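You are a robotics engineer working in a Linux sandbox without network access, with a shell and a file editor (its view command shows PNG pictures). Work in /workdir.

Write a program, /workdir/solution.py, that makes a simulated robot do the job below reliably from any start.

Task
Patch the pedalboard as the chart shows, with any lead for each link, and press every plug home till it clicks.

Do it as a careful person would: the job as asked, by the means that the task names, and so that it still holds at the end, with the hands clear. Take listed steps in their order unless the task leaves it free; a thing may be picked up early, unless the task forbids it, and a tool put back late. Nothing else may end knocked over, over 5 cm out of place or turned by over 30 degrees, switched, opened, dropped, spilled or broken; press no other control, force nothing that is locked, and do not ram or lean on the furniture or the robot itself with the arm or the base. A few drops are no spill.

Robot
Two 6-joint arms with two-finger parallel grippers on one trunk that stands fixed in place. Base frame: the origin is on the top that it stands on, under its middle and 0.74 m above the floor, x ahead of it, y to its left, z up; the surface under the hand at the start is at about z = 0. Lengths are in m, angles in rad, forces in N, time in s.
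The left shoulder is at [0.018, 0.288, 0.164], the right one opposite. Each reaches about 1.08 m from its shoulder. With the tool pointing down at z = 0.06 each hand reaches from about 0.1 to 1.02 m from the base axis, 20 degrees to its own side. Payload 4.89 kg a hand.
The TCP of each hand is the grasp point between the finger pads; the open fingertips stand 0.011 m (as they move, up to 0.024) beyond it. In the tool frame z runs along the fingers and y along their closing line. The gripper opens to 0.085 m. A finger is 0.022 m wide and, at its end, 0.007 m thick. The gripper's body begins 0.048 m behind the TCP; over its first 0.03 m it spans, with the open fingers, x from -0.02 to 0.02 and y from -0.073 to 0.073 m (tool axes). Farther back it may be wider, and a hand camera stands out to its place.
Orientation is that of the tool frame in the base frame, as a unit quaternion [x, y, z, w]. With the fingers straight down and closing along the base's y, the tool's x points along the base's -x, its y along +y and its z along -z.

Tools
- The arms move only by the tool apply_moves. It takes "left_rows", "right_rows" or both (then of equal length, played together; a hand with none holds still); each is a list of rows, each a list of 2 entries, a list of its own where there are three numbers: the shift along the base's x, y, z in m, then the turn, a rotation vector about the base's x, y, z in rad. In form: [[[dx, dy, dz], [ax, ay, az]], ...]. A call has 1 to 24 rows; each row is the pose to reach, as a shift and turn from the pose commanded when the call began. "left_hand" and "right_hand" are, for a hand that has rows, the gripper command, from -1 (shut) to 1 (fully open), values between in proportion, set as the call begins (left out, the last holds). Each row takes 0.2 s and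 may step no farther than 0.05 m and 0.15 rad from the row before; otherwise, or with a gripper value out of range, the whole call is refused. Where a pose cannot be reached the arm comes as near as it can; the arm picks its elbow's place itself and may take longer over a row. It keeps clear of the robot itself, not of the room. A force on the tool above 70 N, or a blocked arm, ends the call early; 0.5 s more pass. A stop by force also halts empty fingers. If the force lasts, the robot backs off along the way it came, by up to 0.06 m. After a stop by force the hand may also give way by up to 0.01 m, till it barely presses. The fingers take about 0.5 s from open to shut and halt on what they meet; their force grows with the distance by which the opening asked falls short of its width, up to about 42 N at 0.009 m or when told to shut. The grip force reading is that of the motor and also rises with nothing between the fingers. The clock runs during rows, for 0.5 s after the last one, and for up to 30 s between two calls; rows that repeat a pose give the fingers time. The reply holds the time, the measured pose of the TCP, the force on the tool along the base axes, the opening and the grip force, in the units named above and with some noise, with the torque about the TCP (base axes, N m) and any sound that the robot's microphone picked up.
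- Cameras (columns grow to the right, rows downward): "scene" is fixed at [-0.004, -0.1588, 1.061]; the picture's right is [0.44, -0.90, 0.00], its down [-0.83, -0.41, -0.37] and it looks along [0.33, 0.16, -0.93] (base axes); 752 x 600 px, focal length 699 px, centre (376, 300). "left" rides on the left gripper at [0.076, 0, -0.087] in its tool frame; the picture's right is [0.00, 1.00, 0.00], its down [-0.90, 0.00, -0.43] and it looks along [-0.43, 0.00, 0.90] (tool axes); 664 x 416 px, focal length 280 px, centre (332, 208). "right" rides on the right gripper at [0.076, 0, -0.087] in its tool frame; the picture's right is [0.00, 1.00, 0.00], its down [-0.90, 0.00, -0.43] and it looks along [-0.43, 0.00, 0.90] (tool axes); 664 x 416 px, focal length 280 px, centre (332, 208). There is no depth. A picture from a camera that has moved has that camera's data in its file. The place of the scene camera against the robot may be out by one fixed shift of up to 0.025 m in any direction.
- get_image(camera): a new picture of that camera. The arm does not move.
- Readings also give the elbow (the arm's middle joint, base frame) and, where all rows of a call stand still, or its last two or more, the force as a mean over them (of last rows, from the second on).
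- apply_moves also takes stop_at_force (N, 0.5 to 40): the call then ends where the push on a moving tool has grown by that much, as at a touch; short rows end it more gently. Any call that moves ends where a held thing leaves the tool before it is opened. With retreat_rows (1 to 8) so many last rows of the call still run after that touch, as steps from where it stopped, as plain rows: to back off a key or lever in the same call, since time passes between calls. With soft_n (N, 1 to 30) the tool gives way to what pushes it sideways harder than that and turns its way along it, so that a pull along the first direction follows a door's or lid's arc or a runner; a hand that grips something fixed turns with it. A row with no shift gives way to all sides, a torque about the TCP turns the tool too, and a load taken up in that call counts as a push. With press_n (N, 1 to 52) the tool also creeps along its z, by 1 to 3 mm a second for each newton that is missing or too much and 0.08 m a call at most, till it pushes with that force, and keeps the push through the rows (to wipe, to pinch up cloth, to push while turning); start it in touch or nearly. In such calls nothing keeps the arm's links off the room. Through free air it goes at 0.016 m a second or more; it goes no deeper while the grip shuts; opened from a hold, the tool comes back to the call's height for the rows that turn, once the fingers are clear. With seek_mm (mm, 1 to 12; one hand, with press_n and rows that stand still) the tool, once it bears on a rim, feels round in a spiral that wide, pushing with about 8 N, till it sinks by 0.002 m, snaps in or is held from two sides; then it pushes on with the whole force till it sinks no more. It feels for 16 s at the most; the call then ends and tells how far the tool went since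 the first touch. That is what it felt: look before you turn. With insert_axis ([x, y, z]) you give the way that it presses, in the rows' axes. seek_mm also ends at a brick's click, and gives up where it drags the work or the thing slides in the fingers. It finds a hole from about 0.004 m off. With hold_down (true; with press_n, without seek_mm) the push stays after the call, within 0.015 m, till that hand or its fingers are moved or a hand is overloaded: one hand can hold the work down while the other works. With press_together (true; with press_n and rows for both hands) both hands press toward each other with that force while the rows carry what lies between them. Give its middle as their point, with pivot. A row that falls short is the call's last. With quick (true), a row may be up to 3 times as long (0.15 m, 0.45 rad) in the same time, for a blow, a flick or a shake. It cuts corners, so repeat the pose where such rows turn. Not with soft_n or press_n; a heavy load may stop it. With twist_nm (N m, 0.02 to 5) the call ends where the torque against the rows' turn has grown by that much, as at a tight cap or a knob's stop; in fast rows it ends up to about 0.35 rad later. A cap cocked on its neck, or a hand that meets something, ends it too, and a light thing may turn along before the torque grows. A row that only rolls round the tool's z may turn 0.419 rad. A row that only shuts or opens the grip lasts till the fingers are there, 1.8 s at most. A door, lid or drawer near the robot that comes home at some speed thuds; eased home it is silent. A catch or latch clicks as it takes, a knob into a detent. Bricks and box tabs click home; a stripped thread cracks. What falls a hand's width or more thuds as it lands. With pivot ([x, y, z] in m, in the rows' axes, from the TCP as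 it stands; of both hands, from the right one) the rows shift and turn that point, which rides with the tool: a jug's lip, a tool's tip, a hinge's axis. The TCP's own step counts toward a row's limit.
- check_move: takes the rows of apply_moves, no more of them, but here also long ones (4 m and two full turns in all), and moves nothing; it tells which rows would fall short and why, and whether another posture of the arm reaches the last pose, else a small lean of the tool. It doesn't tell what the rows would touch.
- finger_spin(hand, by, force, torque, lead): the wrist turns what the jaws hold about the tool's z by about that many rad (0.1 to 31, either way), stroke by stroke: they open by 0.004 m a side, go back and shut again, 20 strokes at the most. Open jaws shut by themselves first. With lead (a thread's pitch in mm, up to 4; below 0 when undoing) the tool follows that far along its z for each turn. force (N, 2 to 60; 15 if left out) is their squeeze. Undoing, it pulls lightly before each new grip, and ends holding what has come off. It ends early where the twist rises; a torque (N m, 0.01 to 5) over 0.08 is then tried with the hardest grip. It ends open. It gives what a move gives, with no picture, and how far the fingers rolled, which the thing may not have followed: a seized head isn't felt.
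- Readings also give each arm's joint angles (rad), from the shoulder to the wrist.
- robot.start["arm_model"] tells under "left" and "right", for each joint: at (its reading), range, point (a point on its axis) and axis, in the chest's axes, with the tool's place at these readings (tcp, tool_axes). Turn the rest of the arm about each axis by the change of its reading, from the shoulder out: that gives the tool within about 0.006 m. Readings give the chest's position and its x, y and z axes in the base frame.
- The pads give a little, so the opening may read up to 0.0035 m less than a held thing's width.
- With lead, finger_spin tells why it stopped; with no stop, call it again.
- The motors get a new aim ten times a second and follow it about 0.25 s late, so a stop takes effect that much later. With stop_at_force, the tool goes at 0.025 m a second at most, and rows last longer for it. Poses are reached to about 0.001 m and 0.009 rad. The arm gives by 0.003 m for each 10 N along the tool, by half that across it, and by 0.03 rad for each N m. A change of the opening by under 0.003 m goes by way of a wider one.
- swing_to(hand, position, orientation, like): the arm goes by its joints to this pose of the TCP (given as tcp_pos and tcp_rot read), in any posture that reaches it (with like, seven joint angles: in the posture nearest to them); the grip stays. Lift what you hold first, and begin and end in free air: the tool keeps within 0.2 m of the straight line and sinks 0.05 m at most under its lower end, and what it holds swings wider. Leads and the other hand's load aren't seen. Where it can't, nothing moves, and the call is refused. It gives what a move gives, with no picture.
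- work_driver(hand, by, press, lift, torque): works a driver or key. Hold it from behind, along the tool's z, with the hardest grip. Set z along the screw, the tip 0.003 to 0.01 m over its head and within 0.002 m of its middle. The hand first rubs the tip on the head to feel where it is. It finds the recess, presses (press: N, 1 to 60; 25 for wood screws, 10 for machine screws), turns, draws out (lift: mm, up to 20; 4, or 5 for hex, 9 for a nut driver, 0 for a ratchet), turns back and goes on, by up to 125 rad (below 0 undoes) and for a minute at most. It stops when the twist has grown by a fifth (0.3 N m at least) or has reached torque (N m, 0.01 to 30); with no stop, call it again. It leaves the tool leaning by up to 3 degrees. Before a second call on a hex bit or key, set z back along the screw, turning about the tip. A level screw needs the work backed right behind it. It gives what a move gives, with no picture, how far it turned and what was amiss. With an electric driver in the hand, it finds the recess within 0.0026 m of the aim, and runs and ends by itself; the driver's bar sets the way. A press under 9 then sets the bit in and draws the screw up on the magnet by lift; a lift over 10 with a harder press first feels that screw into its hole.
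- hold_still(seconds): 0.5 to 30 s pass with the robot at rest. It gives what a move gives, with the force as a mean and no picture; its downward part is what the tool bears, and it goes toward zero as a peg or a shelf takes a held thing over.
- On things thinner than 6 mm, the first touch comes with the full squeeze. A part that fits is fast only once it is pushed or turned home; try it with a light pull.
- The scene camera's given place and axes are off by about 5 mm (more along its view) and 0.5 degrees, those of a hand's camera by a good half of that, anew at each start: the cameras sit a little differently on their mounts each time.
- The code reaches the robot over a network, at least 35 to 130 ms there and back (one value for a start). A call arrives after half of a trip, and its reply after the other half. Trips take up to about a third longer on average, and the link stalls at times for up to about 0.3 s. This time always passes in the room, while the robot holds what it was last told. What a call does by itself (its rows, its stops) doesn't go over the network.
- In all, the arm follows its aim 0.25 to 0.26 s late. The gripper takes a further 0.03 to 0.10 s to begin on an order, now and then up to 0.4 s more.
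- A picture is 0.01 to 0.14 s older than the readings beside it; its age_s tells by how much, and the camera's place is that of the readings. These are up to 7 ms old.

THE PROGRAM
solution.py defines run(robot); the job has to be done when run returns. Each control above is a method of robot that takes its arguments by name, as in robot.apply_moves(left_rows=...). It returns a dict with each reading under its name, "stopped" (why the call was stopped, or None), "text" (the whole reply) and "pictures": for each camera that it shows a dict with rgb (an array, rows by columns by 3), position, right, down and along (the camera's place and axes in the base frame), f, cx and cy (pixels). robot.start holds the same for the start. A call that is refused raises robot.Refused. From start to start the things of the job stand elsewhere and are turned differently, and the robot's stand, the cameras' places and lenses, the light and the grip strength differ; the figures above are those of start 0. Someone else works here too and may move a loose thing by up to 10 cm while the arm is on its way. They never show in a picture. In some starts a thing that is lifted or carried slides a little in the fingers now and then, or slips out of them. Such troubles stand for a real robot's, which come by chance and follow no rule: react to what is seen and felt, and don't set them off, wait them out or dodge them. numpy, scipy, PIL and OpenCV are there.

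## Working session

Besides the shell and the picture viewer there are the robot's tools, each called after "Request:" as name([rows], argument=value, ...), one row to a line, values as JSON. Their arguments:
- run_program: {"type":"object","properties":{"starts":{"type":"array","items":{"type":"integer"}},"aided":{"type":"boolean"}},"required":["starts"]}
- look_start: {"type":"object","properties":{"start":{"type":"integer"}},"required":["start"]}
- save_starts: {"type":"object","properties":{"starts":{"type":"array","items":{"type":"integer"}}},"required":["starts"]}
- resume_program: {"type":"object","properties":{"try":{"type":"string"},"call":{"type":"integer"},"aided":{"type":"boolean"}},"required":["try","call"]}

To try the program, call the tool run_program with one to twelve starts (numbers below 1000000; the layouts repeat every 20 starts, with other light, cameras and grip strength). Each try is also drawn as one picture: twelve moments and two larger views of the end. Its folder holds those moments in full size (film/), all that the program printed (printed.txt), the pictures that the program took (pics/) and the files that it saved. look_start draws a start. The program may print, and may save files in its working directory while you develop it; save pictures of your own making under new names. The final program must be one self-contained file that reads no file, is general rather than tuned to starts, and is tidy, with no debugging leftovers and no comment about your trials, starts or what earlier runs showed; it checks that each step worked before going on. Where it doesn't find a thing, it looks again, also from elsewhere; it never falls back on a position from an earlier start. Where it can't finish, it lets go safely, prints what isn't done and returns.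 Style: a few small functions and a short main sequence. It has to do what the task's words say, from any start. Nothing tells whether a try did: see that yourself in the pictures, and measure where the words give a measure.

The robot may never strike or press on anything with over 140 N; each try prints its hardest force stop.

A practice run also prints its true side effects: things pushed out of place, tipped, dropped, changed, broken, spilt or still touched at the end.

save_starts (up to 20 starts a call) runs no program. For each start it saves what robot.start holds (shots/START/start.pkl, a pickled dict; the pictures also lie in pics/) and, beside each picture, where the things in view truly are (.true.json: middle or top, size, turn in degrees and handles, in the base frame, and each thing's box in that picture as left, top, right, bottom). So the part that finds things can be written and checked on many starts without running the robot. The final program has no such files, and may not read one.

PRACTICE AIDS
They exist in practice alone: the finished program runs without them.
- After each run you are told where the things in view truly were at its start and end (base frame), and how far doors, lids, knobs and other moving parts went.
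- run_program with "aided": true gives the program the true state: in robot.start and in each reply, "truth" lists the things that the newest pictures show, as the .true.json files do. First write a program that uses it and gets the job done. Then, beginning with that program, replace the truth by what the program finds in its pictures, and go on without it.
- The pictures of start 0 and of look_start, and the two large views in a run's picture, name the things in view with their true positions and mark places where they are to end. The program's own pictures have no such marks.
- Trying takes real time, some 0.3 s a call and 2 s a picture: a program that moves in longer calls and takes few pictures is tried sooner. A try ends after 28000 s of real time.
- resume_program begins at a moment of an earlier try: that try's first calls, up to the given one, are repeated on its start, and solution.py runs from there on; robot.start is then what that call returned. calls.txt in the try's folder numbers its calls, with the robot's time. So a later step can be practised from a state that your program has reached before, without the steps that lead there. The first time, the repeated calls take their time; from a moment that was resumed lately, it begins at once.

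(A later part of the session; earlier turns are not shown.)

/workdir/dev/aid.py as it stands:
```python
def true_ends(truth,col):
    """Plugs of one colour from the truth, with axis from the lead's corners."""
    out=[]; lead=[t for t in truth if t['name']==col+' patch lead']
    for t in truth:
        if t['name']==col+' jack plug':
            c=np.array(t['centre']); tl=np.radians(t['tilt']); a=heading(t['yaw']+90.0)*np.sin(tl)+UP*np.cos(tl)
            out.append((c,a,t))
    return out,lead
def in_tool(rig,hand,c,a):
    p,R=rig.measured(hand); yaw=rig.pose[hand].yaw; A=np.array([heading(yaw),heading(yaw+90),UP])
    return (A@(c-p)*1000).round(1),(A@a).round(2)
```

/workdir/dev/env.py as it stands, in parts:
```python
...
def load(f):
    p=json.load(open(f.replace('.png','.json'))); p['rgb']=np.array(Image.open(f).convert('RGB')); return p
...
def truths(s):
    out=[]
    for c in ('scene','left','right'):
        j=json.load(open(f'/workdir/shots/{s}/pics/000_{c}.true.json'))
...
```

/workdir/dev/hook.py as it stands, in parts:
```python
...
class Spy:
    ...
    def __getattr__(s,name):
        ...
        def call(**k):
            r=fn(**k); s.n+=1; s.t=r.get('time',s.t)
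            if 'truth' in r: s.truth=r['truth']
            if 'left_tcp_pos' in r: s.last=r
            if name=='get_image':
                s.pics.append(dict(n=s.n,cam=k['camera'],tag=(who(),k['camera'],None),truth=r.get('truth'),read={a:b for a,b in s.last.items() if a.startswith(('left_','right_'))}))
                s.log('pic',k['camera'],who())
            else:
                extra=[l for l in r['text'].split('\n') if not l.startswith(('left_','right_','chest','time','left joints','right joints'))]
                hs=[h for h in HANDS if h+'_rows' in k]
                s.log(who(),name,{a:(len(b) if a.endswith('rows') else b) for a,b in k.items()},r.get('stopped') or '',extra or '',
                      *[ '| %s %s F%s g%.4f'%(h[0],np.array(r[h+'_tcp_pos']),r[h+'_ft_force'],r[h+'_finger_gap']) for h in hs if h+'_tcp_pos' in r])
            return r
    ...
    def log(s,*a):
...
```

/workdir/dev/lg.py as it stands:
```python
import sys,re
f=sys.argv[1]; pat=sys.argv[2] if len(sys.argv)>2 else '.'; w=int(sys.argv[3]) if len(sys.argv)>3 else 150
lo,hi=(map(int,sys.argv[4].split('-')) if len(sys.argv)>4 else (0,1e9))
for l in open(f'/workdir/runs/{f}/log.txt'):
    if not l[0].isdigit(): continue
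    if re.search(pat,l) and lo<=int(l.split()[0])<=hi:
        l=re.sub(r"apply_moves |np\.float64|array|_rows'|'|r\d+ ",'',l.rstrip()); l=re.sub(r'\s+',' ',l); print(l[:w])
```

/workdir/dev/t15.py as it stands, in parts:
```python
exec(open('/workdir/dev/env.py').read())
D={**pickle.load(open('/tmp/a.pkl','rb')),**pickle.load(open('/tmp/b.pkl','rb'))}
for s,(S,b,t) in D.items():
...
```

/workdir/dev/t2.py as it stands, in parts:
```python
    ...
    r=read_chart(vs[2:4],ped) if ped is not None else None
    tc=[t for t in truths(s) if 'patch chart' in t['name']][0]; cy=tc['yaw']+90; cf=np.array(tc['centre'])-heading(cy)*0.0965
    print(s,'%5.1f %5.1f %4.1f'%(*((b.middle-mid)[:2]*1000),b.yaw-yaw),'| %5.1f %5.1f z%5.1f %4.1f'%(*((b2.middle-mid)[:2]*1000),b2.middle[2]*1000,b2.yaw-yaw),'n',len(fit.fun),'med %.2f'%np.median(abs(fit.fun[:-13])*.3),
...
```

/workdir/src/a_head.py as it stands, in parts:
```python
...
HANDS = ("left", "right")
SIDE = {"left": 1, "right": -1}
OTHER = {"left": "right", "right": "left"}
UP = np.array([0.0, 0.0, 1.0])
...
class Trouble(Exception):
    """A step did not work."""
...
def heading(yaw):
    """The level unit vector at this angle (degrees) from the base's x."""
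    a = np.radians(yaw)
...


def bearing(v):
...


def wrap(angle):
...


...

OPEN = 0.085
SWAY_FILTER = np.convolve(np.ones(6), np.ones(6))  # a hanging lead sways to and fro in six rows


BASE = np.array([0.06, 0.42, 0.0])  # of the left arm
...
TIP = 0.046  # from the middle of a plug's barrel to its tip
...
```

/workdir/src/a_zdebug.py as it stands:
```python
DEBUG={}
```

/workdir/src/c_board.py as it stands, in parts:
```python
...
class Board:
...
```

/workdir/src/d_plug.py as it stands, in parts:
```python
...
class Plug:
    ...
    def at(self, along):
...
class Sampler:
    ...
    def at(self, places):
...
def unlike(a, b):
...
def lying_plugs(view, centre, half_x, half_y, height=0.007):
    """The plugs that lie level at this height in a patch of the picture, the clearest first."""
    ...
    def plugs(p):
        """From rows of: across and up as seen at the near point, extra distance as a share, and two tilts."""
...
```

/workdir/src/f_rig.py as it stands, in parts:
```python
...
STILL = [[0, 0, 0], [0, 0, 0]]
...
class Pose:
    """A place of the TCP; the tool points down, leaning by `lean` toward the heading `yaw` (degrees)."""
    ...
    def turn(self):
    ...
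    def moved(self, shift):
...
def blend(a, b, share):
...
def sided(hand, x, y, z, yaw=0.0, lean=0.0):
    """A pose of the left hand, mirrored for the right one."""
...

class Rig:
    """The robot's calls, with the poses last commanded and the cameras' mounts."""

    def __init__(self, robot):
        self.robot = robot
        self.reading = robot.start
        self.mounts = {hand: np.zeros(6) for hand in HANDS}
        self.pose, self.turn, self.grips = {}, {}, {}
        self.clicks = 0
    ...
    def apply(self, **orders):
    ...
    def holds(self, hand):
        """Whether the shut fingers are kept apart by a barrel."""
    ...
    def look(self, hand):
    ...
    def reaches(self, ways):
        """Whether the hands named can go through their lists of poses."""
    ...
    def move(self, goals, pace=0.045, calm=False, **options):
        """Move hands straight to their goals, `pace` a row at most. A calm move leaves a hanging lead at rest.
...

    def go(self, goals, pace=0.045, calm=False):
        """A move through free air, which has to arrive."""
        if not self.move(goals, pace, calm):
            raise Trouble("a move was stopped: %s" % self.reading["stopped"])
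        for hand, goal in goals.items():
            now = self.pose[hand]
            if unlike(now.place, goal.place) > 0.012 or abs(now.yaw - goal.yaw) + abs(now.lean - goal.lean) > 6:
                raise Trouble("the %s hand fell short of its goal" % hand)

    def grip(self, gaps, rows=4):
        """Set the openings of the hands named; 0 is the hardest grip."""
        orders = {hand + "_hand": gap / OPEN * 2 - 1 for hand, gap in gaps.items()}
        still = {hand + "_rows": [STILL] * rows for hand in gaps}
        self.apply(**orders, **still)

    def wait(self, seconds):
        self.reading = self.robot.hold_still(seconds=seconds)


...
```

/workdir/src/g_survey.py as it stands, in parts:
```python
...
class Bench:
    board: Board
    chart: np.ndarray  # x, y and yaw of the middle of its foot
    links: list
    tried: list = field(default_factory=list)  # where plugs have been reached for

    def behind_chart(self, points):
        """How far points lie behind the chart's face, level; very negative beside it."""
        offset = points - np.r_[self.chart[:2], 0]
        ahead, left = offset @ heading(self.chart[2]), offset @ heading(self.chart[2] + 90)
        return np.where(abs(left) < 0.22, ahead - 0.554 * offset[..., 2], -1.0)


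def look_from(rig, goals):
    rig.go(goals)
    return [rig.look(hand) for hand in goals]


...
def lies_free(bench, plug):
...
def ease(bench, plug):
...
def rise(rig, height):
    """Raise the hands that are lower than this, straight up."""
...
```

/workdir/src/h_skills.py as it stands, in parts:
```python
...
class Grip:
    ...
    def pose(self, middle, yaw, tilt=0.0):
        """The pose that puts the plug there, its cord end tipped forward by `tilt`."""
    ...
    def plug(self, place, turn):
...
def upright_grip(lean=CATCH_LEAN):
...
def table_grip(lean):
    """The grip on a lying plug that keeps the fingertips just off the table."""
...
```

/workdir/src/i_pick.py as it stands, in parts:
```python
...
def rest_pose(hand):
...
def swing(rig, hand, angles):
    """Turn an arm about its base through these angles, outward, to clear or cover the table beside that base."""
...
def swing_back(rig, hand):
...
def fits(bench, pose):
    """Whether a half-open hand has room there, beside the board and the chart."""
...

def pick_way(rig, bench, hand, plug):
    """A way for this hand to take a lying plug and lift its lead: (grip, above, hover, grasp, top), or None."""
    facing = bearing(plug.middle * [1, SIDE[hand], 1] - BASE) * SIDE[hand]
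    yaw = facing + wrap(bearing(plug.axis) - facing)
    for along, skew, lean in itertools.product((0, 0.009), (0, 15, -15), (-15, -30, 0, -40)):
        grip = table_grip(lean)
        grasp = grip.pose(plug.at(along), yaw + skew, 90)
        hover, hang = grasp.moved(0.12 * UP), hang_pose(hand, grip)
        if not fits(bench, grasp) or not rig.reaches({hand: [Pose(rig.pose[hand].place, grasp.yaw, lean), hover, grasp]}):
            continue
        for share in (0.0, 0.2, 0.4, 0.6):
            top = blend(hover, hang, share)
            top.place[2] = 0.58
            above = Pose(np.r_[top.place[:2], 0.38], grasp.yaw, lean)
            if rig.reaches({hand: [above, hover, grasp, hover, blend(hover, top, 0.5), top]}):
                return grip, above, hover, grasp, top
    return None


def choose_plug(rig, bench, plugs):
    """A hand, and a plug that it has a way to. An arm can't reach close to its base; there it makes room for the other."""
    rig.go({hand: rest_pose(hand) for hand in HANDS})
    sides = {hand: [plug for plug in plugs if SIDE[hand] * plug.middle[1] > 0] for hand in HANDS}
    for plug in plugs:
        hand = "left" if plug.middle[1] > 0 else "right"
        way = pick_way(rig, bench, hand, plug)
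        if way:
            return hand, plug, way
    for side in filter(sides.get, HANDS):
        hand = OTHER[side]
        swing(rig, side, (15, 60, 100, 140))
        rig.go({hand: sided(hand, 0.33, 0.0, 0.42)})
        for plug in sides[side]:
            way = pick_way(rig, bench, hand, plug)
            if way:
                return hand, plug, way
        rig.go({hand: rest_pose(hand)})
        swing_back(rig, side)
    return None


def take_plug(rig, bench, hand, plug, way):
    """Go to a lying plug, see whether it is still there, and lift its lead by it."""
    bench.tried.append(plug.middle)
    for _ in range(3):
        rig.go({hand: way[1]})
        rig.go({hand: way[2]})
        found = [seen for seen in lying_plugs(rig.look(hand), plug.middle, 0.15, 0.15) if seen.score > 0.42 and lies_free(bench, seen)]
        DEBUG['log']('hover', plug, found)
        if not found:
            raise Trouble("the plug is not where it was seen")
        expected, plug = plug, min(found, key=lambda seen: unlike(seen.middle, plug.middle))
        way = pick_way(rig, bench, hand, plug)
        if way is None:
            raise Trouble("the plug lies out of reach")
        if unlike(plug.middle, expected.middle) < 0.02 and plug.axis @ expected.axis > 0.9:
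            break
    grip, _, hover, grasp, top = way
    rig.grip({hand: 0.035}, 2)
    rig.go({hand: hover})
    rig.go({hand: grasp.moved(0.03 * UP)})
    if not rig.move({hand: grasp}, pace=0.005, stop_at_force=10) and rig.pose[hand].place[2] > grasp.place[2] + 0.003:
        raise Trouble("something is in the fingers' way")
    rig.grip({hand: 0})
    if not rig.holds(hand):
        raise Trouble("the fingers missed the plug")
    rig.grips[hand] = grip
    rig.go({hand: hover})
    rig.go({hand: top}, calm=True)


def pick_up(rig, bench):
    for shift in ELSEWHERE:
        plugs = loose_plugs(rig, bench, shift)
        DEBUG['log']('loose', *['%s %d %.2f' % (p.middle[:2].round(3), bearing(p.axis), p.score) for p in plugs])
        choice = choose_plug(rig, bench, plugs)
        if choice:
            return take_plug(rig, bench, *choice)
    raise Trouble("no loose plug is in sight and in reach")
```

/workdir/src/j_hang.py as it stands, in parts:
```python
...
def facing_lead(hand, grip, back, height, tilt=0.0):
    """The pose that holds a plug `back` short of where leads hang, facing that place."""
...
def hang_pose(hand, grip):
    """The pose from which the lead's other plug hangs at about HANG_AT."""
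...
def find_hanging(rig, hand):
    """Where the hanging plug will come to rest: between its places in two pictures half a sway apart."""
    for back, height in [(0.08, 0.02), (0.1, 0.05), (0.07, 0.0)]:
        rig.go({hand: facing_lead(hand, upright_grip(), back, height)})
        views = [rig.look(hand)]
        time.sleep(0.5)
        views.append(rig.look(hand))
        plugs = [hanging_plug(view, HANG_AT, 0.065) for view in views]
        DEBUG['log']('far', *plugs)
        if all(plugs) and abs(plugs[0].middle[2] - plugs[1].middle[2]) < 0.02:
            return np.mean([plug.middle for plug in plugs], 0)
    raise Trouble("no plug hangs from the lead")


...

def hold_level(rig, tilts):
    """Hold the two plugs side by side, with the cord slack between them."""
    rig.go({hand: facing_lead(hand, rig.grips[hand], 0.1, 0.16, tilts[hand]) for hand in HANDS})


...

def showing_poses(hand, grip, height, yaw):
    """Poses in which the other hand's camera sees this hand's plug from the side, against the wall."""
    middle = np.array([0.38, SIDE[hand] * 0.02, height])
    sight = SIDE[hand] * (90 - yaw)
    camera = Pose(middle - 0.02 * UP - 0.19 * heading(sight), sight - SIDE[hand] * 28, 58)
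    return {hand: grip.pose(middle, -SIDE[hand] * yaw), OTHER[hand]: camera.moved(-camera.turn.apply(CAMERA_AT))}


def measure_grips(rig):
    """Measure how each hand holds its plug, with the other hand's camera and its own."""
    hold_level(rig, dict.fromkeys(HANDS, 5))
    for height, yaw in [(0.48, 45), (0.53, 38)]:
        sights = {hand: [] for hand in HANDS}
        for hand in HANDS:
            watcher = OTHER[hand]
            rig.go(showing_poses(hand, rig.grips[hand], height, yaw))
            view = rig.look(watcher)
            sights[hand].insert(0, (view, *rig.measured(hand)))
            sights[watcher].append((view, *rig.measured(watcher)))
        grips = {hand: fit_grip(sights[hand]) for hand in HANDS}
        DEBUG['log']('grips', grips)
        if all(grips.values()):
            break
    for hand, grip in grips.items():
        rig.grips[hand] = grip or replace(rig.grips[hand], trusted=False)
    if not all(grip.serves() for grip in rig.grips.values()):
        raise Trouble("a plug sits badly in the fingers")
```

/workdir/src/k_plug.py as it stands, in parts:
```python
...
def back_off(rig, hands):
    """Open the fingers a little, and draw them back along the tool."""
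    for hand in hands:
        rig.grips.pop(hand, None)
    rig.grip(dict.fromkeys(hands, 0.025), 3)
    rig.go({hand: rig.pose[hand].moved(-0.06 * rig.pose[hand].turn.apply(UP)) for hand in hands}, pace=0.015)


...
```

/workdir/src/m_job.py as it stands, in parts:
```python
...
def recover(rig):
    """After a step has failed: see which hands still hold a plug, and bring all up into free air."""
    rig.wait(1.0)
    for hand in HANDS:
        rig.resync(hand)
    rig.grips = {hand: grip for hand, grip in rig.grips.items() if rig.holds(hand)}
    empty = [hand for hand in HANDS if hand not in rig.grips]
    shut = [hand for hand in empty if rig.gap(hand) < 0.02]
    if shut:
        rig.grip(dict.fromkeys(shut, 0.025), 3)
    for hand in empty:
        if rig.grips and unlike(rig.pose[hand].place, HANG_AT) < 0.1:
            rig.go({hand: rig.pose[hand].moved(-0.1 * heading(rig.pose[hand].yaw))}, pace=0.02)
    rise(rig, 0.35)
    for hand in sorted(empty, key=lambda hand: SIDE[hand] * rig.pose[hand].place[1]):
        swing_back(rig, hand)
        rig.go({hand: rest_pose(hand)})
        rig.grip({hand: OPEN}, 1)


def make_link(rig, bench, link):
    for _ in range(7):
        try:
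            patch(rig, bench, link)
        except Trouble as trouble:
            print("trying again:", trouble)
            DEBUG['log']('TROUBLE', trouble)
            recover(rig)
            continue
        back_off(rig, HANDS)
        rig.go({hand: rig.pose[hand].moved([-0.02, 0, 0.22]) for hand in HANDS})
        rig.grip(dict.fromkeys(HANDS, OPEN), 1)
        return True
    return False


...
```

```bash
cd /workdir && python dev/lg.py 020_start20 '.' 230 36-90 | grep -v ' pic ' | sed 's/Plug(middle=//g; s/axis=//g; s/score=\(0...\)[0-9]*/\1/g; s/F\[[^]]*\]//g' | cut -c1-200
```

```text
36 t44.1 choose_plug {left: 5, right: 5} [head pan, tilt: [-0.161, 1.218]] | l [0.3603 0.2995 0.4492]  g0.0854 | r [ 0.3599 -0.2992 0.4505]  g0.0850
37 t44.1 pick_way check_move {left: 3} ["left hand would fall short: row 3 (row 3: the arm would meet the robots body; short by 0.099 m and 0.0 rad; no clear posture reaches the last pose from here; i
38 t44.1 pick_way check_move {left: 3} [every row is in reach]
39 t44.1 pick_way check_move {left: 6} [every row is in reach]
40 t46.8 take_plug {left: 8} [head pan, tilt: [-0.161, 1.218]] | l [0.2227 0.3488 0.3795]  g0.0854
41 t48.6 take_plug {left: 6} [head pan, tilt: [-0.161, 1.218]] | l [0.2225 0.3491 0.1475]  g0.0854
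42 t48.6 hover ([0.2111, 0.3462, 0.007 ]), ([0.9469, 0.3214, 0. ]), score=np.float32(0.77907497)) [([0.2254, 0.3094, 0.007 ]), ([0.9469, 0.3214, 0. ]), score=np.float32(0.58445466)), (
43 t48.6 pick_way check_move {left: 3} ["left hand would fall short: row 3 (row 3: the arm would meet the robots body; short by 0.101 m and 0.0 rad; no clear posture reaches the last pose from here; i
44 t48.6 pick_way check_move {left: 3} [every row is in reach]
45 t48.6 pick_way check_move {left: 6} [every row is in reach]
46 t50.8 take_plug {left_hand: -0.17647058823529405, left: 2} [head pan, tilt: [-0.161, 1.218]] | l [0.2225 0.3491 0.1478]  g0.0353
47 t51.6 take_plug {left: 1} [head pan, tilt: [-0.161, 1.218]] | l [0.2232 0.3542 0.1475]  g0.0353
48 t52.9 take_plug {left: 3} [head pan, tilt: [-0.161, 1.218]] | l [0.2226 0.3542 0.0573]  g0.0353
49 t54.9 take_plug {left: 7, stop_at_force: 10} [head pan, tilt: [-0.161, 1.218]] | l [0.2228 0.3542 0.028 ]  g0.0353
50 t56.6 take_plug {left_hand: -1.0, left: 4} [head pan, tilt: [-0.161, 1.218]] | l [0.2227 0.3542 0.0278]  g0.0137
51 t57.8 take_plug {left: 3} [the left upper arm leant on something, up to 4 N, head pan, tilt: [-0.161, 1.218]] | l [0.2239 0.3539 0.1481]  g0.0137
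52 t62.5 take_plug {left: 20} [head pan, tilt: [-0.161, 1.218]] | l [0.2231 0.3543 0.5795]  g0.0137
53 t67.7 catch {left: 23} [head pan, tilt: [-0.161, 1.218]] | l [0.2531 0.0648 0.6207]  g0.0137
54 t69.9 find_hanging {right: 7} [head pan, tilt: [-0.161, 1.218]] | r [ 0.2459 -0.0785 0.3183]  g0.0850
56 t69.9 far ([0.283 , 0.0552, 0.3061]), ([ 0.0343, -0.0802, 0.9962]), score=(0.6986756437326878)) ([ 0.25 , -0.0223, 0.3124]), ([0.0862, 0.0923, 0.992 ]), score=(0.7174133902256526))
57 t73.1 catch {right: 2} [head pan, tilt: [-0.161, 1.218]] | r [ 0.248 -0.0247 0.3265]  g0.0850
58 t75.1 catch {right: 7} [head pan, tilt: [-0.161, 1.218]] | r [0.2679 0.0213 0.3264]  g0.0850
59 t76.8 catch hold_still {seconds: 1.0} [head pan, tilt: [-0.161, 1.218]]
60 t76.8 lean -0.9 -1.9 -3.3 33 ([0.2718, 0.0241, 0.306 ]), ([ 0.0075, -0.0689, 0.9976]), score=(0.706344388762615))
61 t79.5 catch {right_hand: -1.0, right: 4} [head pan, tilt: [-0.161, 1.218]] | r [0.2674 0.0212 0.3267]  g0.0135
62 t81.1 hold_level {left: 5, right: 5} [head pan, tilt: [-0.161, 1.218]] | l [0.2374 0.1025 0.4608]  g0.0137 | r [ 0.2408 -0.092 0.4585]  g0.0135
63 t82.8 let_hang {left: 5, right: 5} [head pan, tilt: [-0.161, 1.218]] | l [0.2727 0.0158 0.3064]  g0.0137 | r [ 0.2542 -0.0587 0.597 ]  g0.0135
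64 t84.4 let_hang {left_hand: 1.0, left: 3} [head pan, tilt: [-0.161, 1.218]] | l [0.273 0.0155 0.3068]  g0.0852
65 t85.5 find_hanging {left: 2} [head pan, tilt: [-0.161, 1.218]] | l [0.2467 0.0789 0.3171]  g0.0852
67 t85.5 far ([ 0.2702, -0.01 , 0.2908]), ([0.3738, 0.497 , 0.7831]), score=(0.6293825471465089)) ([ 0.2712, -0.0136, 0.2896]), ([0.4034, 0.4699, 0.7852]), score=(0.6343270427469471))
68 t88.9 catch {left: 2} [head pan, tilt: [-0.161, 1.218]] | l [0.2532 0.0299 0.3076]  g0.0852
69 t90.9 catch {left: 7} [head pan, tilt: [-0.161, 1.218]] | l [ 0.2718 -0.0171 0.308 ]  g0.0852
70 t92.5 catch hold_still {seconds: 1.0} [head pan, tilt: [-0.161, 1.218]]
71 t92.5 lean -21.6 25.0 18.5 33 ([0.2894, 0.0085, 0.3087]), ([ 0.1726, -0.1516, 0.9733]), score=(0.47652795651977525))
72 t96.6 close_in {left: 13} [head pan, tilt: [-0.161, 1.218]] | l [0.2877 0.0129 0.3263]  g0.0852
73 t97.8 close_in hold_still {seconds: 0.6} [head pan, tilt: [-0.161, 1.218]]
74 t97.8 lean 15.5 -28.1 -23.3 33 ([ 0.2693, -0.0165, 0.2854]), ([0.4163, 0.4678, 0.7796]), score=(0.5996819524037352))
75 t102.2 close_in {left: 14} [head pan, tilt: [-0.161, 1.218]] | l [ 0.267 -0.0124 0.3028]  g0.0852
76 t103.4 close_in hold_still {seconds: 0.6} [head pan, tilt: [-0.161, 1.218]]
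77 t103.4 lean -5.6 2.1 3.8 41.352710818585415 ([ 0.2691, -0.0106, 0.2892]), ([0.3928, 0.4887, 0.7791]), score=(0.6852634044313924))
78 t106.2 catch {left_hand: -1.0, left: 4} [head pan, tilt: [-0.161, 1.218]] | l [ 0.267 -0.0124 0.3027]  g0.0139
79 t108.0 hold_level {left: 6, right: 6} [head pan, tilt: [-0.161, 1.218]] | l [0.2396 0.0947 0.4581]  g0.0139 | r [ 0.2392 -0.0948 0.4574]  g0.0135
80 t110.3 measure_grips {left: 8, right: 8} [head pan, tilt: [-0.161, 1.218]] | l [0.3768 0.0221 0.4981]  g0.0135 | r [ 0.3542 -0.0806 0.4783]  g0.0135
82 t112.2 measure_grips {right: 6, left: 6} [head pan, tilt: [-0.161, 1.218]] | l [0.355 0.0806 0.4787]  g0.0135 | r [ 0.375 -0.0234 0.4977]  g0.0135
83 t112.2 grips {left: Grip(offset=([ 0.0097, -0.0006, 0.0181]), lean=(13.600000000000001), trusted=True), right: Grip(offset=([ 0.0075, -0.0001, 0.0239]), lean=(24.949999999999996), trusted=True)}
83 t112.2 TROUBLE a plug sits badly in the fingers
84 t114.3 recover hold_still {seconds: 1.0} [head pan, tilt: [-0.161, 1.218]]
85 t117.1 hold_level {left: 11, right: 11} [head pan, tilt: [-0.161, 1.218]] | l [0.2453 0.0833 0.4572]  g0.0135 | r [ 0.2429 -0.0898 0.4651]  g0.0135
86 t118.4 let_hang {left: 5, right: 5} [left hand out of reach, approached as far as the arm can: row 3 (row 3: the arm would meet the other arm; short by 0.023 m and 0.0 rad), right hand out of reach
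86 t118.4 TROUBLE the left hand fell short of its goal
87 t120.0 recover hold_still {seconds: 1.0} [head pan, tilt: [-0.161, 1.218]]
88 t121.0 hold_level {left: 2, right: 2} [head pan, tilt: [-0.161, 1.218]] | l [0.2446 0.0834 0.4579]  g0.0135 | r [ 0.2437 -0.09 0.4644]  g0.0135
89 t122.2 let_hang {left: 5, right: 5} [left hand out of reach, approached as far as the arm can: row 3 (row 3: the arm would meet the other arm; short by 0.018 m and 0.0 rad), right hand out of reach
89 t122.2 TROUBLE the left hand fell short of its goal
90 t123.9 recover hold_still {seconds: 1.0} [head pan, tilt: [-0.161, 1.218]]
```

```bash
cd /workdir && sed -i "s/'chest','time',/'chest','time','head pan',/" dev/hook.py && sed -i 's/l=re.sub(r"apply_moves /l=re.sub(r"\x27head pan[^\\]]*\\]\x27|Plug\\(middle=|axis=|score=|np\\.float32|(?<=\\.\\d{4})\\d+|apply_moves /' dev/lg.py && grep -h 'leant' runs/0*/log.txt | cut -c1-110 | head -20; grep -c leant runs/0*/log.txt | grep -v ':0'; for r in 020_start28 020_start22 020_start31; do python dev/lg.py $r 'take_plug.*stop_at|far ' 170 | cut -d' ' -f1,3- | awk '/take_plug/{print; n=0} /far/{if(n++<2) print $1,$3,$4,$5,$6,$7,$8,$9,$10}'; done
```

```text
42 t47.1 r63 apply_moves {'right_rows': 20}  ['the right upper arm leant on something, up to 6 N'] | r [ 0.170
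333 t389.8 r624 apply_moves {'right_rows': 3}  ['the right upper arm leant on something, up to 5 N'] | r [ 0.2
385 t451.6 r739 apply_moves {'right_rows': 3} stopped in row 3 (right hand): the arm was blocked (forearm on s
51 t57.8 r76 take_plug apply_moves {'left_rows': 3}  ['the left upper arm leant on something, up to 4 N', 'hea
205 t251.4 r404 take_plug apply_moves {'right_rows': 3}  ['the right upper arm leant on something, up to 6 N']
runs/018_start0/log.txt:1
runs/018_start8/log.txt:2
runs/020_start20/log.txt:1
runs/020_start28/log.txt:1
47 take_plug {right: 6, stop_at_force: 10} | r [ 0.2305 -0.1102 0.0279] F[0.2, 0.5, 0.7] g0.0352
54 ([ 0.2867, -0.001 , 0.2749]), ([0.0153, 0.0321, 0.9994]),
68 ([ 0.276 , -0.0013, 0.2872]), ([ 0.2191, -0.1015,
127 take_plug {right: 7, stop_at_force: 10} | r [ 0.3226 -0.2345 0.027 ] F[0.2, 0.1, 0.4] g0.0346
134 ([0.311 , 0.0123, 0.2849]), ([-0.0772, -0.0051, 0.997 ]),
148 ([0.2726, 0.0083, 0.2906]), ([ 0.253 , -0.0101, 0.9674]),
203 take_plug {right: 6, stop_at_force: 10} | r [ 0.2153 -0.3218 0.0293] F[-0.6, 0.5, -0.4] g0.0349
210 ([ 0.2753, -0.0192, 0.3103]), ([0.0378, 0.0444, 0.9983]), (0.7474))
224 ([ 0.2652, -0.0027, 0.3018]), ([ 0.527 , -0.3429,
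361 take_plug {left: 7, stop_at_force: 10} | l [0.3248 0.3744 0.0271] F[1.0, -0.5, 0.6] g0.0349
368 ([ 0.2978, -0.0002, 0.2735]), ([0.0504, 0.1081, 0.9929]), (0.6871))
382 ([0.2804, 0.0054, 0.2819]), ([0.1918, 0.139 , 0.9716]), (0.7094))
434 take_plug {left: 7, stop_at_force: 10} | l [0.4203 0.4371 0.0282] F[0.0, 0.4, 0.0] g0.0350
441 ([0.2893, 0.0006, 0.2729]), ([-0.0356, -0.0195, 0.9992]), (0.7134)) ([0.2872,
452 ([ 0.279 , -0.0069, 0.2839]), ([0.2173, 0.0301, 0.9756]),
47 take_plug {right: 7, stop_at_force: 10} | r [ 0.2592 -0.1554 0.0267] F[-0.6, 0.6, 0.5] g0.0358
54 ([0.2992, 0.0134, 0.2826]), ([ 0.0289, -0.0916, 0.9954]), (0.6333))
68 ([ 0.2716, -0.0018, 0.2929]), ([ 0.2295, -0.0886, 0.9693]),
120 take_plug {right: 7, stop_at_force: 10} | r [ 0.4302 -0.199 0.0266] F[0.1, 0.6, 0.2] g0.0350
127 ([ 0.3145, -0.02 , 0.2755]), ([-0.0457, 0.0453, 0.9979]),
144 ([ 0.2759, -0.0026, 0.2802]), ([ 0.2427, -0.0398, 0.9693]),
196 take_plug {left: 6, stop_at_force: 10} | l [0.2102 0.274 0.0284] F[-0.6, -0.3, -0.1] g0.0345
203 ([ 0.3128, -0.0025, 0.2767]), ([-0.0296, 0.0167, 0.9994]), (0.7370))
214 ([0.2732, 0.0021, 0.2836]), ([0.2141, 0.0869, 0.9729]), (0.6985)) ([
267 take_plug {right: 7, stop_at_force: 10} | r [ 0.4158 -0.3457 0.0287] F[0.1, -0.5, 0.4] g0.0353
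274 ([0.3058, 0.0266, 0.286 ]), ([-0.062 , -0.0297, 0.9976]),
288 ([0.275 , 0.0016, 0.2918]), ([ 0.1733, -0.1375, 0.9752]),
346 take_plug {left: 7, stop_at_force: 10} | l [0.2147 0.4217 0.0267] F[0.2, -0.1, 0.0] g0.0353
353 ([ 0.3098, -0.0176, 0.2798]), ([-0.0346, 0.0879, 0.9955]), (0.7564))
367 ([ 0.2762, -0.0046, 0.2874]), ([0.2785, 0.1184, 0.9531]), (0.7060))
47 take_plug {left: 6, stop_at_force: 10} | l [0.2783 0.3102 0.0278] F[0.0, 0.5, -0.8] g0.0353
54 ([ 0.2979, -0.009 , 0.2775]), ([-0.0214, 0.0136, 0.9997]),
68 ([ 0.277 , -0.0107, 0.2856]), ([0.2241, 0.0595, 0.9727]),
124 take_plug {right: 7, stop_at_force: 10} | r [ 0.2328 -0.3269 0.0275] F[0.2, 0.2, 0.1] g0.0353
131 ([ 0.2807, -0.0008, 0.2791]), ([ 0.0389, -0.0488, 0.9981]),
148 ([0.2748, 0.0064, 0.2914]), ([ 0.1998, -0.1168, 0.9728]), (0.6638))
200 take_plug {right: 6, stop_at_force: 10} | r [ 0.2214 -0.4703 0.0299] F[0.5, 0.0, -0.9] g0.0356
207 ([0.3177, 0.0027, 0.2849]), ([-0.0385, -0.0211, 0.999 ]), (0.6532))
221 ([0.2713, 0.0052, 0.2954]), ([ 0.2532, -0.1404, 0.9572]), (0.6941))
285 take_plug {left: 7, stop_at_force: 10} | l [0.1618 0.2758 0.0299] F[0.0, 0.0, -1.0] g0.0353
287 take_plug {left: 3} ["left hand out of reach, approached as far as the arm can: row 3 (row 3: the arm would meet the robots body; short by 0.012 m and 0.0 rad)
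287 {left: 3} ["left hand out of reach, approached
288 take_plug {left: 20} ["left hand out of reach, approached as far as the arm can: row 3 (row 3: the arm would meet the robots body; short by 0.006 m and 0.0 rad
288 {left: 20} ["left hand out of reach, approached
290 {left: 5} ["left hand out of reach, approached
```

```bash
cd /workdir && python dev/lg.py 020_start31 '.' 260 262-290 | grep -v ' pic ' | sed 's/F\[[^]]*\]//g' | cut -c1-250
```

```text
262 t343.9 pick_way check_move {left: 3} ["left hand would fall short: row 3 (row 3: the arm would meet the robots body; short by 0.1 m and 0.0 rad; no clear posture reaches the last pose from here; it does with the tool turned by [0.192, 0.175, -0.0
263 t343.9 pick_way check_move {left: 3} ["left hand would fall short: row 2, 3 (row 2: the arm would meet the robots body; short by 0.016 m and 0.0 rad; no clear posture reaches the last pose from here; it does with the tool turned by [0.384, 0.349,
264 t343.9 pick_way check_move {left: 3} ["left hand would fall short: row 2, 3 (row 2: the arm would meet the robots body; short by 0.019 m and 0.0 rad; no clear posture reaches the last pose from here; it does with the tool turned by [0.244, 0.052,
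265 t343.9 pick_way check_move {left: 3} ["left hand would fall short: row 2, 3 (row 2: the arm would meet the robots body; short by 0.025 m and 0.0 rad; no clear posture reaches the last pose from here; it does with the tool turned by [-0.052, 0.262
266 t343.9 pick_way check_move {left: 3} ["left hand would fall short: row 2, 3 (row 2: the arm would meet the robots body; short by 0.01 m and 0.0 rad; no clear posture reaches the last pose from here; it does with the tool turned by [0.227, -0.14, 
267 t343.9 pick_way check_move {left: 3} ["left hand would fall short: row 2, 3 (row 2: the arm would meet the robots body; short by 0.02 m and 0.0 rad; no clear posture reaches the last pose from here; it does with the tool turned by [-0.052, 0.262,
268 t343.9 pick_way check_move {left: 3} ["left hand would fall short: row 3 (row 3: the arm would meet the robots body; short by 0.09 m and 0.0 rad; no clear posture reaches the last pose from here; it does with the tool turned by [0.07, 0.244, 0.0]
269 t343.9 pick_way check_move {left: 3} ["left hand would fall short: row 2, 3 (row 2: the arm would meet the robots body; short by 0.017 m and 0.0 rad; no clear posture reaches the last pose from here; it does with the tool turned by [0.157, 0.506,
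270 t343.9 pick_way check_move {left: 3} ["left hand would fall short: row 3 (row 3: the arm would meet the robots body; short by 0.092 m and 0.0 rad; no clear posture reaches the last pose from here; it does with the tool turned by [0.192, 0.175, -0
271 t343.9 pick_way check_move {left: 3} ["left hand would fall short: row 2, 3 (row 2: the arm would meet the robots body; short by 0.011 m and 0.0 rad; no clear posture reaches the last pose from here; it does with the tool turned by [0.384, 0.349,
272 t343.9 pick_way check_move {left: 3} [every row is in reach]
273 t343.9 pick_way check_move {left: 6} [every row is in reach]
274 t347.2 take_plug {left: 7} | l [0.1766 0.2692 0.3775]  g0.0853
275 t349.0 take_plug {left: 6} | l [0.1738 0.2715 0.1471]  g0.0853
276 t349.0 hover ([0.1467, 0.2715, 0.007 ]), ([ 0.9992, -0.0393, 0. ]), (0.5188)) [([0.1472, 0.231 , 0.007 ]), ([ 0.9997, -0.0262, 0. ]), (0.5980)), ([0.1454, 0.2747, 0.007 ]), ([1., 0., 0.]), (0.5944))]
277 t349.0 pick_way check_move {left: 3} ["left hand would fall short: row 3 (row 3: the arm would meet the robots body; short by 0.107 m and 0.0 rad; no clear posture reaches the last pose from here; it does with the tool turned by [0.0, 0.524, 0.0]
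278 t349.0 pick_way check_move {left: 3} ["left hand would fall short: row 3 (row 3: the arm would meet the robots body; short by 0.062 m and 0.0 rad; no clear posture reaches the last pose from here; it does with the tool turned by [0.0, 0.262, 0.0]
279 t349.0 pick_way check_move {left: 3} ["left hand would fall short: row 2, 3 (row 2: the arm would meet the robots body; short by 0.027 m and 0.035 rad; no clear posture reaches the last pose from here; it does with the tool turned by [0.367, 0.36
280 t349.0 pick_way check_move {left: 3} [every row is in reach]
281 t349.0 pick_way check_move {left: 6} [every row is in reach]
282 t351.2 take_plug {left_hand: -0.1764, left: 2} | l [0.1738 0.2715 0.1475]  g0.0353
283 t352.1 take_plug {left: 1} | l [0.1631 0.2756 0.1477]  g0.0353
284 t353.3 take_plug {left: 3} | l [0.1626 0.2749 0.0598]  g0.0353
285 t355.3 take_plug {left: 7, stop_at_force: 10} | l [0.1618 0.2758 0.0299]  g0.0353
286 t356.9 take_plug {left_hand: -1.0, left: 4} | l [0.1618 0.2758 0.0302]  g0.0140
287 t358.2 take_plug {left: 3} ["left hand out of reach, approached as far as the arm can: row 3 (row 3: the arm would meet the robots body; short by 0.012 m and 0.0 rad)"] | l [0.1613 0.2762 0.1383]  g0.0140
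288 t359.4 take_plug {left: 20} ["left hand out of reach, approached as far as the arm can: row 3 (row 3: the arm would meet the robots body; short by 0.006 m and 0.0 rad)"] | l [0.1616 0.2749 0.1424]  g0.0140
288 t359.4 TROUBLE the left hand fell short of its goal
289 t361.1 recover hold_still {seconds: 1.0}
290 t361.9 rise {left: 5} ["left hand out of reach, approached as far as the arm can: row 1 (row 1: the arm would meet the robots body; short by 0.043 m and 0.0 rad)"] | l [0.1616 0.2748 0.1425]  g0.0140
```

```bash
cd /workdir && cat > dev/t16.py <<'E'
exec(open('/workdir/dev/env.py').read())
def room(hand,pose,tip):
    flip=np.array([1,SIDE[hand],0])
    wrist=(pose.place-0.26*pose.turn.apply(UP))*flip-BASE
    arm=bearing(wrist)+np.degrees(np.arcsin(min(0.134/np.linalg.norm(wrist),1)))
    sh=BASE+0.135*heading(arm-90)
    return unlike(tip*flip,sh),unlike(tip*flip,BASE)
for name,x,y,yaw,lean in (('20 hit',.2227,.3542,19,-30),('28 hit',.2153,-.3218,-12,-40),('28 hit',.2153,-.3218,-12,-30),('22 ok',.2102,.274,0,-15),('22 ok',.2147,.4217,-34,-15),('31 ok',.2328,-.3269,23,-15),('31 ok',.2214,-.4703,-21,-40),('31 fail',.1618,.2758,0,-40)):
    hand='left' if y>0 else 'right'; g=table_grip(lean); p=Pose(np.array([x,y,0.028]),yaw,lean); pl=g.plug(p.place,p.turn)
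    print(name,np.round(room(hand,p,pl.at(-TIP)),3))
E
python dev/t16.py; python - <<'E'
import pickle; P=pickle.load(open('/workdir/dev/plugs.pkl','rb')); print(type(P), (list(P.items())[0] if isinstance(P,dict) else P[0]))
E
```

```text
20 hit [0.067 0.137]
28 hit [0.066 0.145]
28 hit [0.071 0.148]
22 ok [0.106 0.176]
22 ok [0.155 0.116]
31 ok [0.132 0.145]
31 ok [0.127 0.106]
31 fail [0.045 0.149]
<class 'list'> (0, 'red', array([0.05397808, 0.28262781, 0.007     ]), 4.0, 0.10071159886564011)
```

```bash
cd /workdir && python - <<'E'
s=open('src/f_rig.py').read()
s=s.replace('''    def go(self, goals, pace=0.045, calm=False):
        """A move through free air, which has to arrive."""
        if not self.move(goals, pace, calm):''','''    def go(self, goals, pace=0.045, calm=False, gap=None):
        """A move through free air, which has to arrive; the hands may open to `gap` on the way."""
        if not self.move(goals, pace, calm, **({} if gap is None else openings(goals, gap))):''')
a=s.index('    def grip(self');b=s.index('    def wait')
s=s[:a]+'''    def grip(self, hands, gap, rows=3):
        """Set the opening of these hands; 0 is the hardest grip."""
        self.apply(**openings(hands, gap), **{hand + "_rows": [STILL] * rows for hand in hands})

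'''+s[b:]
s=s.replace('''class Rig:''','''def openings(hands, gap):
    return {hand + "_hand": gap / OPEN * 2 - 1 for hand in hands}


class Rig:''')
open('src/f_rig.py','w').write(s)

s=open('src/g_survey.py').read()
s=s.replace('''def look_from(rig, goals):
    rig.go(goals)''','''def look_from(rig, goals):
    rig.go(goals, gap=OPEN)''')
s=s.replace('''    tried: list = field(default_factory=list)  # where plugs have been reached for
''','''    tried: list = field(default_factory=list)  # where plugs have been reached for
    way: object = None  # by which the last lead was lifted
''')
open('src/g_survey.py','w').write(s)

s=open('src/i_pick.py').read()
a=s.index('def pick_way');b=s.index('def pick_up')
s=s[:a]+'''def clears_shoulder(hand, grip, pose):
    """Whether a held plug's tip can rise from there past the base and the shoulder of its own arm."""
    mirror = np.array([1, SIDE[hand], 0])
    tip = grip.plug(pose.place, pose.turn).at(-TIP) * mirror - BASE
    wrist = (pose.place - 0.26 * pose.turn.apply(UP)) * mirror - BASE
    shoulder = SHOULDER * heading(bearing(wrist) - np.degrees(np.arccos(min(SHOULDER / np.linalg.norm(wrist), 1))))
    return min(np.linalg.norm(tip), unlike(tip, shoulder)) > 0.1


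@dataclass
class Way:
    """The poses by which a hand comes down to a lying plug, and by which it lifts it."""
    grip: Grip
    down: list  # from high above to just over the plug
    grasp: Pose
    top: Pose


def pick_way(rig, bench, hand, plug):
    """A way for this hand to take a lying plug and lift its lead, or None."""
    facing = bearing(plug.middle * [1, SIDE[hand], 1] - BASE) * SIDE[hand]
    yaw = facing + wrap(bearing(plug.axis) - facing)
    for along, skew, lean in itertools.product((0, 0.009), (0, 15, -15), (-15, -30, 0, -40)):
        grip = table_grip(lean)
        grasp = grip.pose(plug.at(along), yaw + skew, 90)
        outs = [grasp.moved(ahead * heading(grasp.yaw) + 0.045 * UP) for ahead in (0, 0.03, 0.06, 0.09)]
        out = next((pose for pose in outs if clears_shoulder(hand, grip, pose)), None)
        if out is None or not fits(bench, grasp) or not fits(bench, out):
            continue
        low, hover = grasp.moved(0.025 * UP), out.moved(0.075 * UP)
        near = [hover, out, low, grasp, grasp.moved(-0.006 * plug.axis)]
        if not rig.reaches({hand: [Pose(rig.pose[hand].place, grasp.yaw, lean), *near]}):
            continue
        for share in (0.0, 0.2, 0.4, 0.6):
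            top = blend(hover, hang_pose(hand, grip), share)
            top.place[2] = 0.58
            above = Pose(np.r_[top.place[:2], 0.38], grasp.yaw, lean)
            if rig.reaches({hand: [above, *near, low, out, hover.moved(-0.012 * plug.axis), blend(hover, top, 0.5), top]}):
                return Way(grip, [above, hover, out, low], grasp, top)
    return None


def choose_plug(rig, bench, plugs):
    """A hand, a plug and a way to it. An arm can't reach close to its base; there it makes room for the other."""
    rig.go({hand: rest_pose(hand) for hand in HANDS}, gap=AJAR)
    sides = {hand: [plug for plug in plugs if SIDE[hand] * plug.middle[1] > 0] for hand in HANDS}
    for plug in plugs:
        hand = "left" if plug.middle[1] > 0 else "right"
        way = pick_way(rig, bench, hand, plug)
        if way:
            return hand, plug, way
    for side in filter(sides.get, HANDS):
        hand = OTHER[side]
        swing(rig, side, (15, 60, 100, 140))
        rig.go({hand: sided(hand, 0.33, 0.0, 0.42)})
        for plug in sides[side]:
            way = pick_way(rig, bench, hand, plug)
            if way:
                return hand, plug, way
        rig.go({hand: rest_pose(hand)})
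        swing_back(rig, side)
    return None


def approach(rig, bench, hand, plug, way):
    """Hover over a lying plug and look again, following it if it has been moved. Gives the way on from there."""
    for _ in range(3):
        for pose in way.down[:2]:
            rig.go({hand: pose})
        found = [seen for seen in lying_plugs(rig.look(hand), plug.middle, 0.15, 0.15) if seen.score > 0.42 and lies_free(bench, seen)]
        DEBUG['log']('hover', plug, found)
        if not found:
            break
        expected, plug = plug, min(found, key=lambda seen: unlike(seen.middle, plug.middle))
        way = pick_way(rig, bench, hand, plug)
        if way is None:
            break
        if unlike(plug.middle, expected.middle) < 0.02 and plug.axis @ expected.axis > 0.9:
            return way
    raise Trouble("the plug is not where it was seen, or not in reach")


def take_plug(rig, hand, way):
    """Grip a lying plug and lift its lead by it."""
    for pose in way.down[2:]:
        rig.go({hand: pose})
    rig.move({hand: way.grasp}, pace=0.005, stop_at_force=10)
    if rig.pose[hand].place[2] < way.grasp.place[2] + 0.003:
        rig.grip([hand], 0, 4)
    if rig.holds(hand):
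        rig.grips[hand] = way.grip
    else:
        rig.grip([hand], AJAR)
    for pose in way.down[:0:-1]:
        rig.go({hand: pose})
    if hand not in rig.grips:
        raise Trouble("the fingers missed the plug")
    rig.go({hand: way.top}, calm=True)


'''+s[b:]
s=s.replace('''            return take_plug(rig, bench, *choice)
''','''            hand, plug, way = choice
            bench.tried.append(plug.middle)
            bench.way = approach(rig, bench, hand, plug, way)
            return take_plug(rig, hand, bench.way)
''')
open('src/i_pick.py','w').write(s)

s=open('src/a_head.py').read()
s=s.replace("OPEN = 0.085\n","OPEN = 0.085\nAJAR = 0.035\nSHOULDER = 0.135\n")
open('src/a_head.py','w').write(s)

s=open('src/j_hang.py').read()
s=s.replace("rig.go({hand: facing_lead(hand, upright_grip(), back, height)})","rig.go({hand: facing_lead(hand, upright_grip(), back, height)}, gap=OPEN)")
s=s.replace("rig.grip({hand: 0})","rig.grip([hand], 0, 4)")
a=s.index('def hold_level');b=s.index('def showing_poses')
s=s[:a]+'''def hold_level(rig):
    """Hold the two plugs side by side, with the cord slack between them."""
    rig.go({hand: facing_lead(hand, grip, 0.1, 0.16, grip.lean - 28) for hand, grip in rig.grips.items()})


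def let_hang(rig, hand):
    """Lower this hand's plug till it hangs from the other hand, and let it go."""
    grip, holder = rig.grips[hand], OTHER[hand]
    hold_level(rig)
    rig.go({hand: facing_lead(hand, grip, 0.0, 0.01, min(15, grip.lean - 40)), holder: hang_pose(holder, rig.grips[holder])})
    del rig.grips[hand]
    rig.grip([hand], OPEN)


'''+s[b:]
s=s.replace("hold_level(rig, dict.fromkeys(HANDS, 5))","hold_level(rig)")
open('src/j_hang.py','w').write(s)

s=open('src/k_plug.py').read()
s=s.replace("rig.grip(dict.fromkeys(hands, 0.025), 3)","rig.grip(hands, 0.025)")
open('src/k_plug.py','w').write(s)

s=open('src/m_job.py').read()
s=s.replace("rig.grip(dict.fromkeys(shut, 0.025), 3)","rig.grip(shut, 0.025)").replace("        rig.grip({hand: OPEN}, 1)\n","").replace("        rig.grip(dict.fromkeys(HANDS, OPEN), 1)\n","")
s=s.replace('''            break
    rig.go({hand: rest_pose(hand) for hand in HANDS})''','''            return
    rig.go({hand: rest_pose(hand) for hand in HANDS})''')
open('src/m_job.py','w').write(s)
E
python - <<'E'
import pickle,sys
sys.argv=['x']
exec(open('/workdir/dev/env.py').read())
P=pickle.load(open('/workdir/dev/plugs.pkl','rb')); D={**pickle.load(open('/tmp/a.pkl','rb')),**pickle.load(open('/tmp/b.pkl','rb'))}
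out={}
for s in range(20):
    st=pickle.load(open(f'/workdir/shots/{s}/start.pkl','rb'))
    ch=[t for t in truths(s) if t['name']=='patch chart'][0]; yaw=ch['yaw']+90.0; foot=np.array(ch['centre'])-0.074*heading(yaw)
    out[s]=(np.round(D[s][1][0],4).tolist(),float(D[s][1][1]),[round(foot[0],3),round(foot[1],3),yaw],[(p[1],np.round(p[2],4).tolist(),float(p[3])) for p in P if p[0]==s])
open('/workdir/dev/layouts.py','w').write('LAYOUTS='+repr(out).replace('np.float64','')+'\n')
E
cat > dev/e8.py <<'E'
def run(robot):
    robot=Spy(robot); rig=Rig(robot); log=robot.log; DEBUG['log']=log
    rise(rig,0.42); rig.go({h:rest_pose(h) for h in HANDS},gap=AJAR)
    left=[]
    def tell(s,col,how,p,way): log('RES',s,col,how,p.middle[:2].round(2),int(bearing(p.axis)),'lean',way.grasp.lean,'skew %d'%wrap(way.grasp.yaw-bearing(p.axis)),'ahead %.2f'%unlike(way.down[2].place[:2],way.grasp.place[:2]))
    for s,(bm,by,ch,plugs) in LAYOUTS.items():
        bench=Bench(Board(np.array(bm),by),np.array(ch),[])
        for col in sorted({p[0] for p in plugs}):
            ps=sorted([Plug(np.array(p[1]),heading(p[2]),0.7) for p in plugs if p[0]==col],key=lambda p:-ease(bench,p))
            hand='left' if ps[0].middle[1]>0 else 'right'
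            if min(unlike(p.middle*[1,SIDE[hand],1],BASE) for p in ps)>0.27: continue
            for p in ps:
                way=pick_way(rig,bench,hand,p)
                if way: tell(s,col,'own',p,way); break
            else: left.append((s,col,hand,bench,ps))
    for side in HANDS:
        hand=OTHER[side]; swing(rig,side,(15,60,100,140)); rig.go({hand:sided(hand,0.33,0,0.42)})
        for s,col,h,bench,ps in left:
            if h!=side: continue
            for p in ps:
                way=pick_way(rig,bench,hand,p)
                if way: tell(s,col,'cross',p,way); break
            else: log('RES',s,col,'NONE',[p.middle[:2] for p in ps])
        rig.go({hand:rest_pose(hand)}); swing_back(rig,side)
E
sh dev/mk.sh dev/layouts.py dev/e8.py
```

```text
(no output)
```

Request:
run_program(starts=[0], aided=true)

```text
start 0: the program ran to its end; ended at 79 s after 374 calls; force stops 0; side effects: none; picture: runs/021_start0/film.png
truly, at the start (base frame, m): red patch lead middle [0.165, 0.269, 0.003]; red jack plug middle [0.045, 0.282, 0.007], turned -86.0 degrees; red jack plug middle [0.048, 0.238, 0.007], turned -86.0 degrees; yellow patch lead middle [0.323, 0.365, 0.003]; yellow jack plug middle [0.203, 0.346, 0.007], turned -71.0 degrees; yellow jack plug middle [0.217, 0.305, 0.007], turned -71.0 degrees; purple patch lead middle [0.213, -0.181, 0.003]; purple jack plug middle [0.093, -0.167, 0.007], turned -86.0 degrees; purple jack plug middle [0.095, -0.211, 0.007], turned -86.0 degrees; grey patch lead middle [0.268, -0.302, 0.003]; grey jack plug middle [0.151, -0.272, 0.007], turned -94.0 degrees; grey jack plug middle [0.148, -0.316, 0.007], turned -94.0 degrees; pink patch lead middle [0.346, -0.429, 0.003]; pink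 jack plug middle [0.225, -0.418, 0.007], turned -85.0 degrees; pink jack plug middle [0.229, -0.462, 0.007], turned -85.0 degrees; patch chart middle [0.515, -0.052, 0.133], turned -90.0 degrees
truly, at the end (base frame, m): red patch lead middle [0.165, 0.269, 0.003]; red jack plug middle [0.045, 0.282, 0.007], turned -86.0 degrees; red jack plug middle [0.048, 0.238, 0.007], turned -86.0 degrees; yellow patch lead middle [0.323, 0.365, 0.003]; yellow jack plug middle [0.203, 0.346, 0.007], turned -71.0 degrees; yellow jack plug middle [0.217, 0.305, 0.007], turned -71.0 degrees; purple patch lead middle [0.213, -0.181, 0.003]; purple jack plug middle [0.093, -0.167, 0.007], turned -86.0 degrees; purple jack plug middle [0.095, -0.211, 0.007], turned -86.0 degrees; grey patch lead middle [0.268, -0.302, 0.003]; grey jack plug middle [0.151, -0.272, 0.007], turned -94.0 degrees; grey jack plug middle [0.148, -0.316, 0.007], turned -94.0 degrees; pink patch lead middle [0.346, -0.429, 0.003]; pink jack plug middle [0.225, -0.418, 0.007], turned -85.0 degrees; pink jack plug middle [0.229, -0.462, 0.007], turned -85.0 degrees
```

```bash
cd /workdir && grep RES runs/021_start0/log.txt | cut -d' ' -f5- | grep -v 'own.*lean -15 skew 0 ahead 0.00' | sed 's/  */ /g'; grep -c 'RES.*own.*lean -15 skew 0 ahead 0.00' runs/021_start0/log.txt
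```

```text
0 grey own [ 0.16 -0.27] -4 lean -40 skew 0 ahead 0.06
0 yellow own [0.21 0.35] 19 lean -40 skew 0 ahead 0.06
2 red own [0.2 0.43] -34 lean -30 skew 0 ahead 0.00
2 yellow own [0.2 0.27] 0 lean -30 skew 0 ahead 0.00
3 pink own [ 0.21 -0.27] -36 lean -40 skew 0 ahead 0.06
3 purple own [ 0.11 -0.21] -31 lean -30 skew 15 ahead 0.06
5 grey own [ 0.19 -0.31] -29 lean -40 skew 15 ahead 0.06
5 yellow own [0.21 0.35] 8 lean -30 skew 0 ahead 0.03
6 pink own [ 0.18 -0.27] 4 lean -30 skew 0 ahead 0.03
6 red own [0.23 0.44] -6 lean -30 skew 0 ahead 0.00
7 red own [0.21 0.39] -12 lean -30 skew 0 ahead 0.00
8 pink own [ 0.2 -0.32] -12 lean -40 skew 0 ahead 0.06
9 grey own [ 0.21 -0.31] -20 lean -30 skew 0 ahead 0.06
9 yellow own [0.16 0.28] 10 lean -40 skew 0 ahead 0.09
10 red own [0.2 0.43] -5 lean -30 skew 0 ahead 0.00
11 pink own [ 0.21 -0.47] -21 lean -30 skew 0 ahead 0.00
11 yellow own [0.15 0.27] 0 lean -40 skew 0 ahead 0.06
12 pink own [ 0.26 -0.43] -37 lean -30 skew 0 ahead 0.00
12 yellow own [0.24 0.35] 38 lean -30 skew 0 ahead 0.03
13 grey own [ 0.18 -0.28] -32 lean -40 skew 15 ahead 0.06
13 pink own [ 0.21 -0.36] 12 lean -30 skew 0 ahead 0.00
13 yellow own [0.16 0.32] -8 lean -40 skew 0 ahead 0.06
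14 red own [0.22 0.43] -28 lean -30 skew 0 ahead 0.00
15 pink own [ 0.18 -0.32] 14 lean -30 skew 0 ahead 0.03
15 red own [0.21 0.41] 21 lean -30 skew 0 ahead 0.03
16 grey own [ 0.2 -0.34] -26 lean -40 skew 0 ahead 0.06
16 purple own [ 0.12 -0.23] 13 lean -15 skew 15 ahead 0.00
17 pink own [ 0.2 -0.33] -32 lean -40 skew 15 ahead 0.06
17 yellow own [0.21 0.27] 14 lean -15 skew -15 ahead 0.00
18 grey own [ 0.16 -0.26] -13 lean -40 skew 0 ahead 0.06
18 red own [0.21 0.37] 6 lean -30 skew 0 ahead 0.03
19 red own [0.19 0.4 ] -31 lean -30 skew 0 ahead 0.03
0 red cross [0.06 0.24] 4 lean -15 skew 0 ahead 0.00
1 red cross [0.14 0.29] -24 lean -15 skew 0 ahead 0.00
14 yellow cross [0.1 0.26] -33 lean -15 skew 0 ahead 0.00
16 red cross [0.13 0.26] 26 lean -15 skew 0 ahead 0.00
9 purple cross [ 0.12 -0.3 ] -1 lean -30 skew 0 ahead 0.00
11 purple cross [ 0.13 -0.27] -16 lean -15 skew 0 ahead 0.00
14 pink cross [ 0.1 -0.25] -32 lean -15 skew 0 ahead 0.00
27
```

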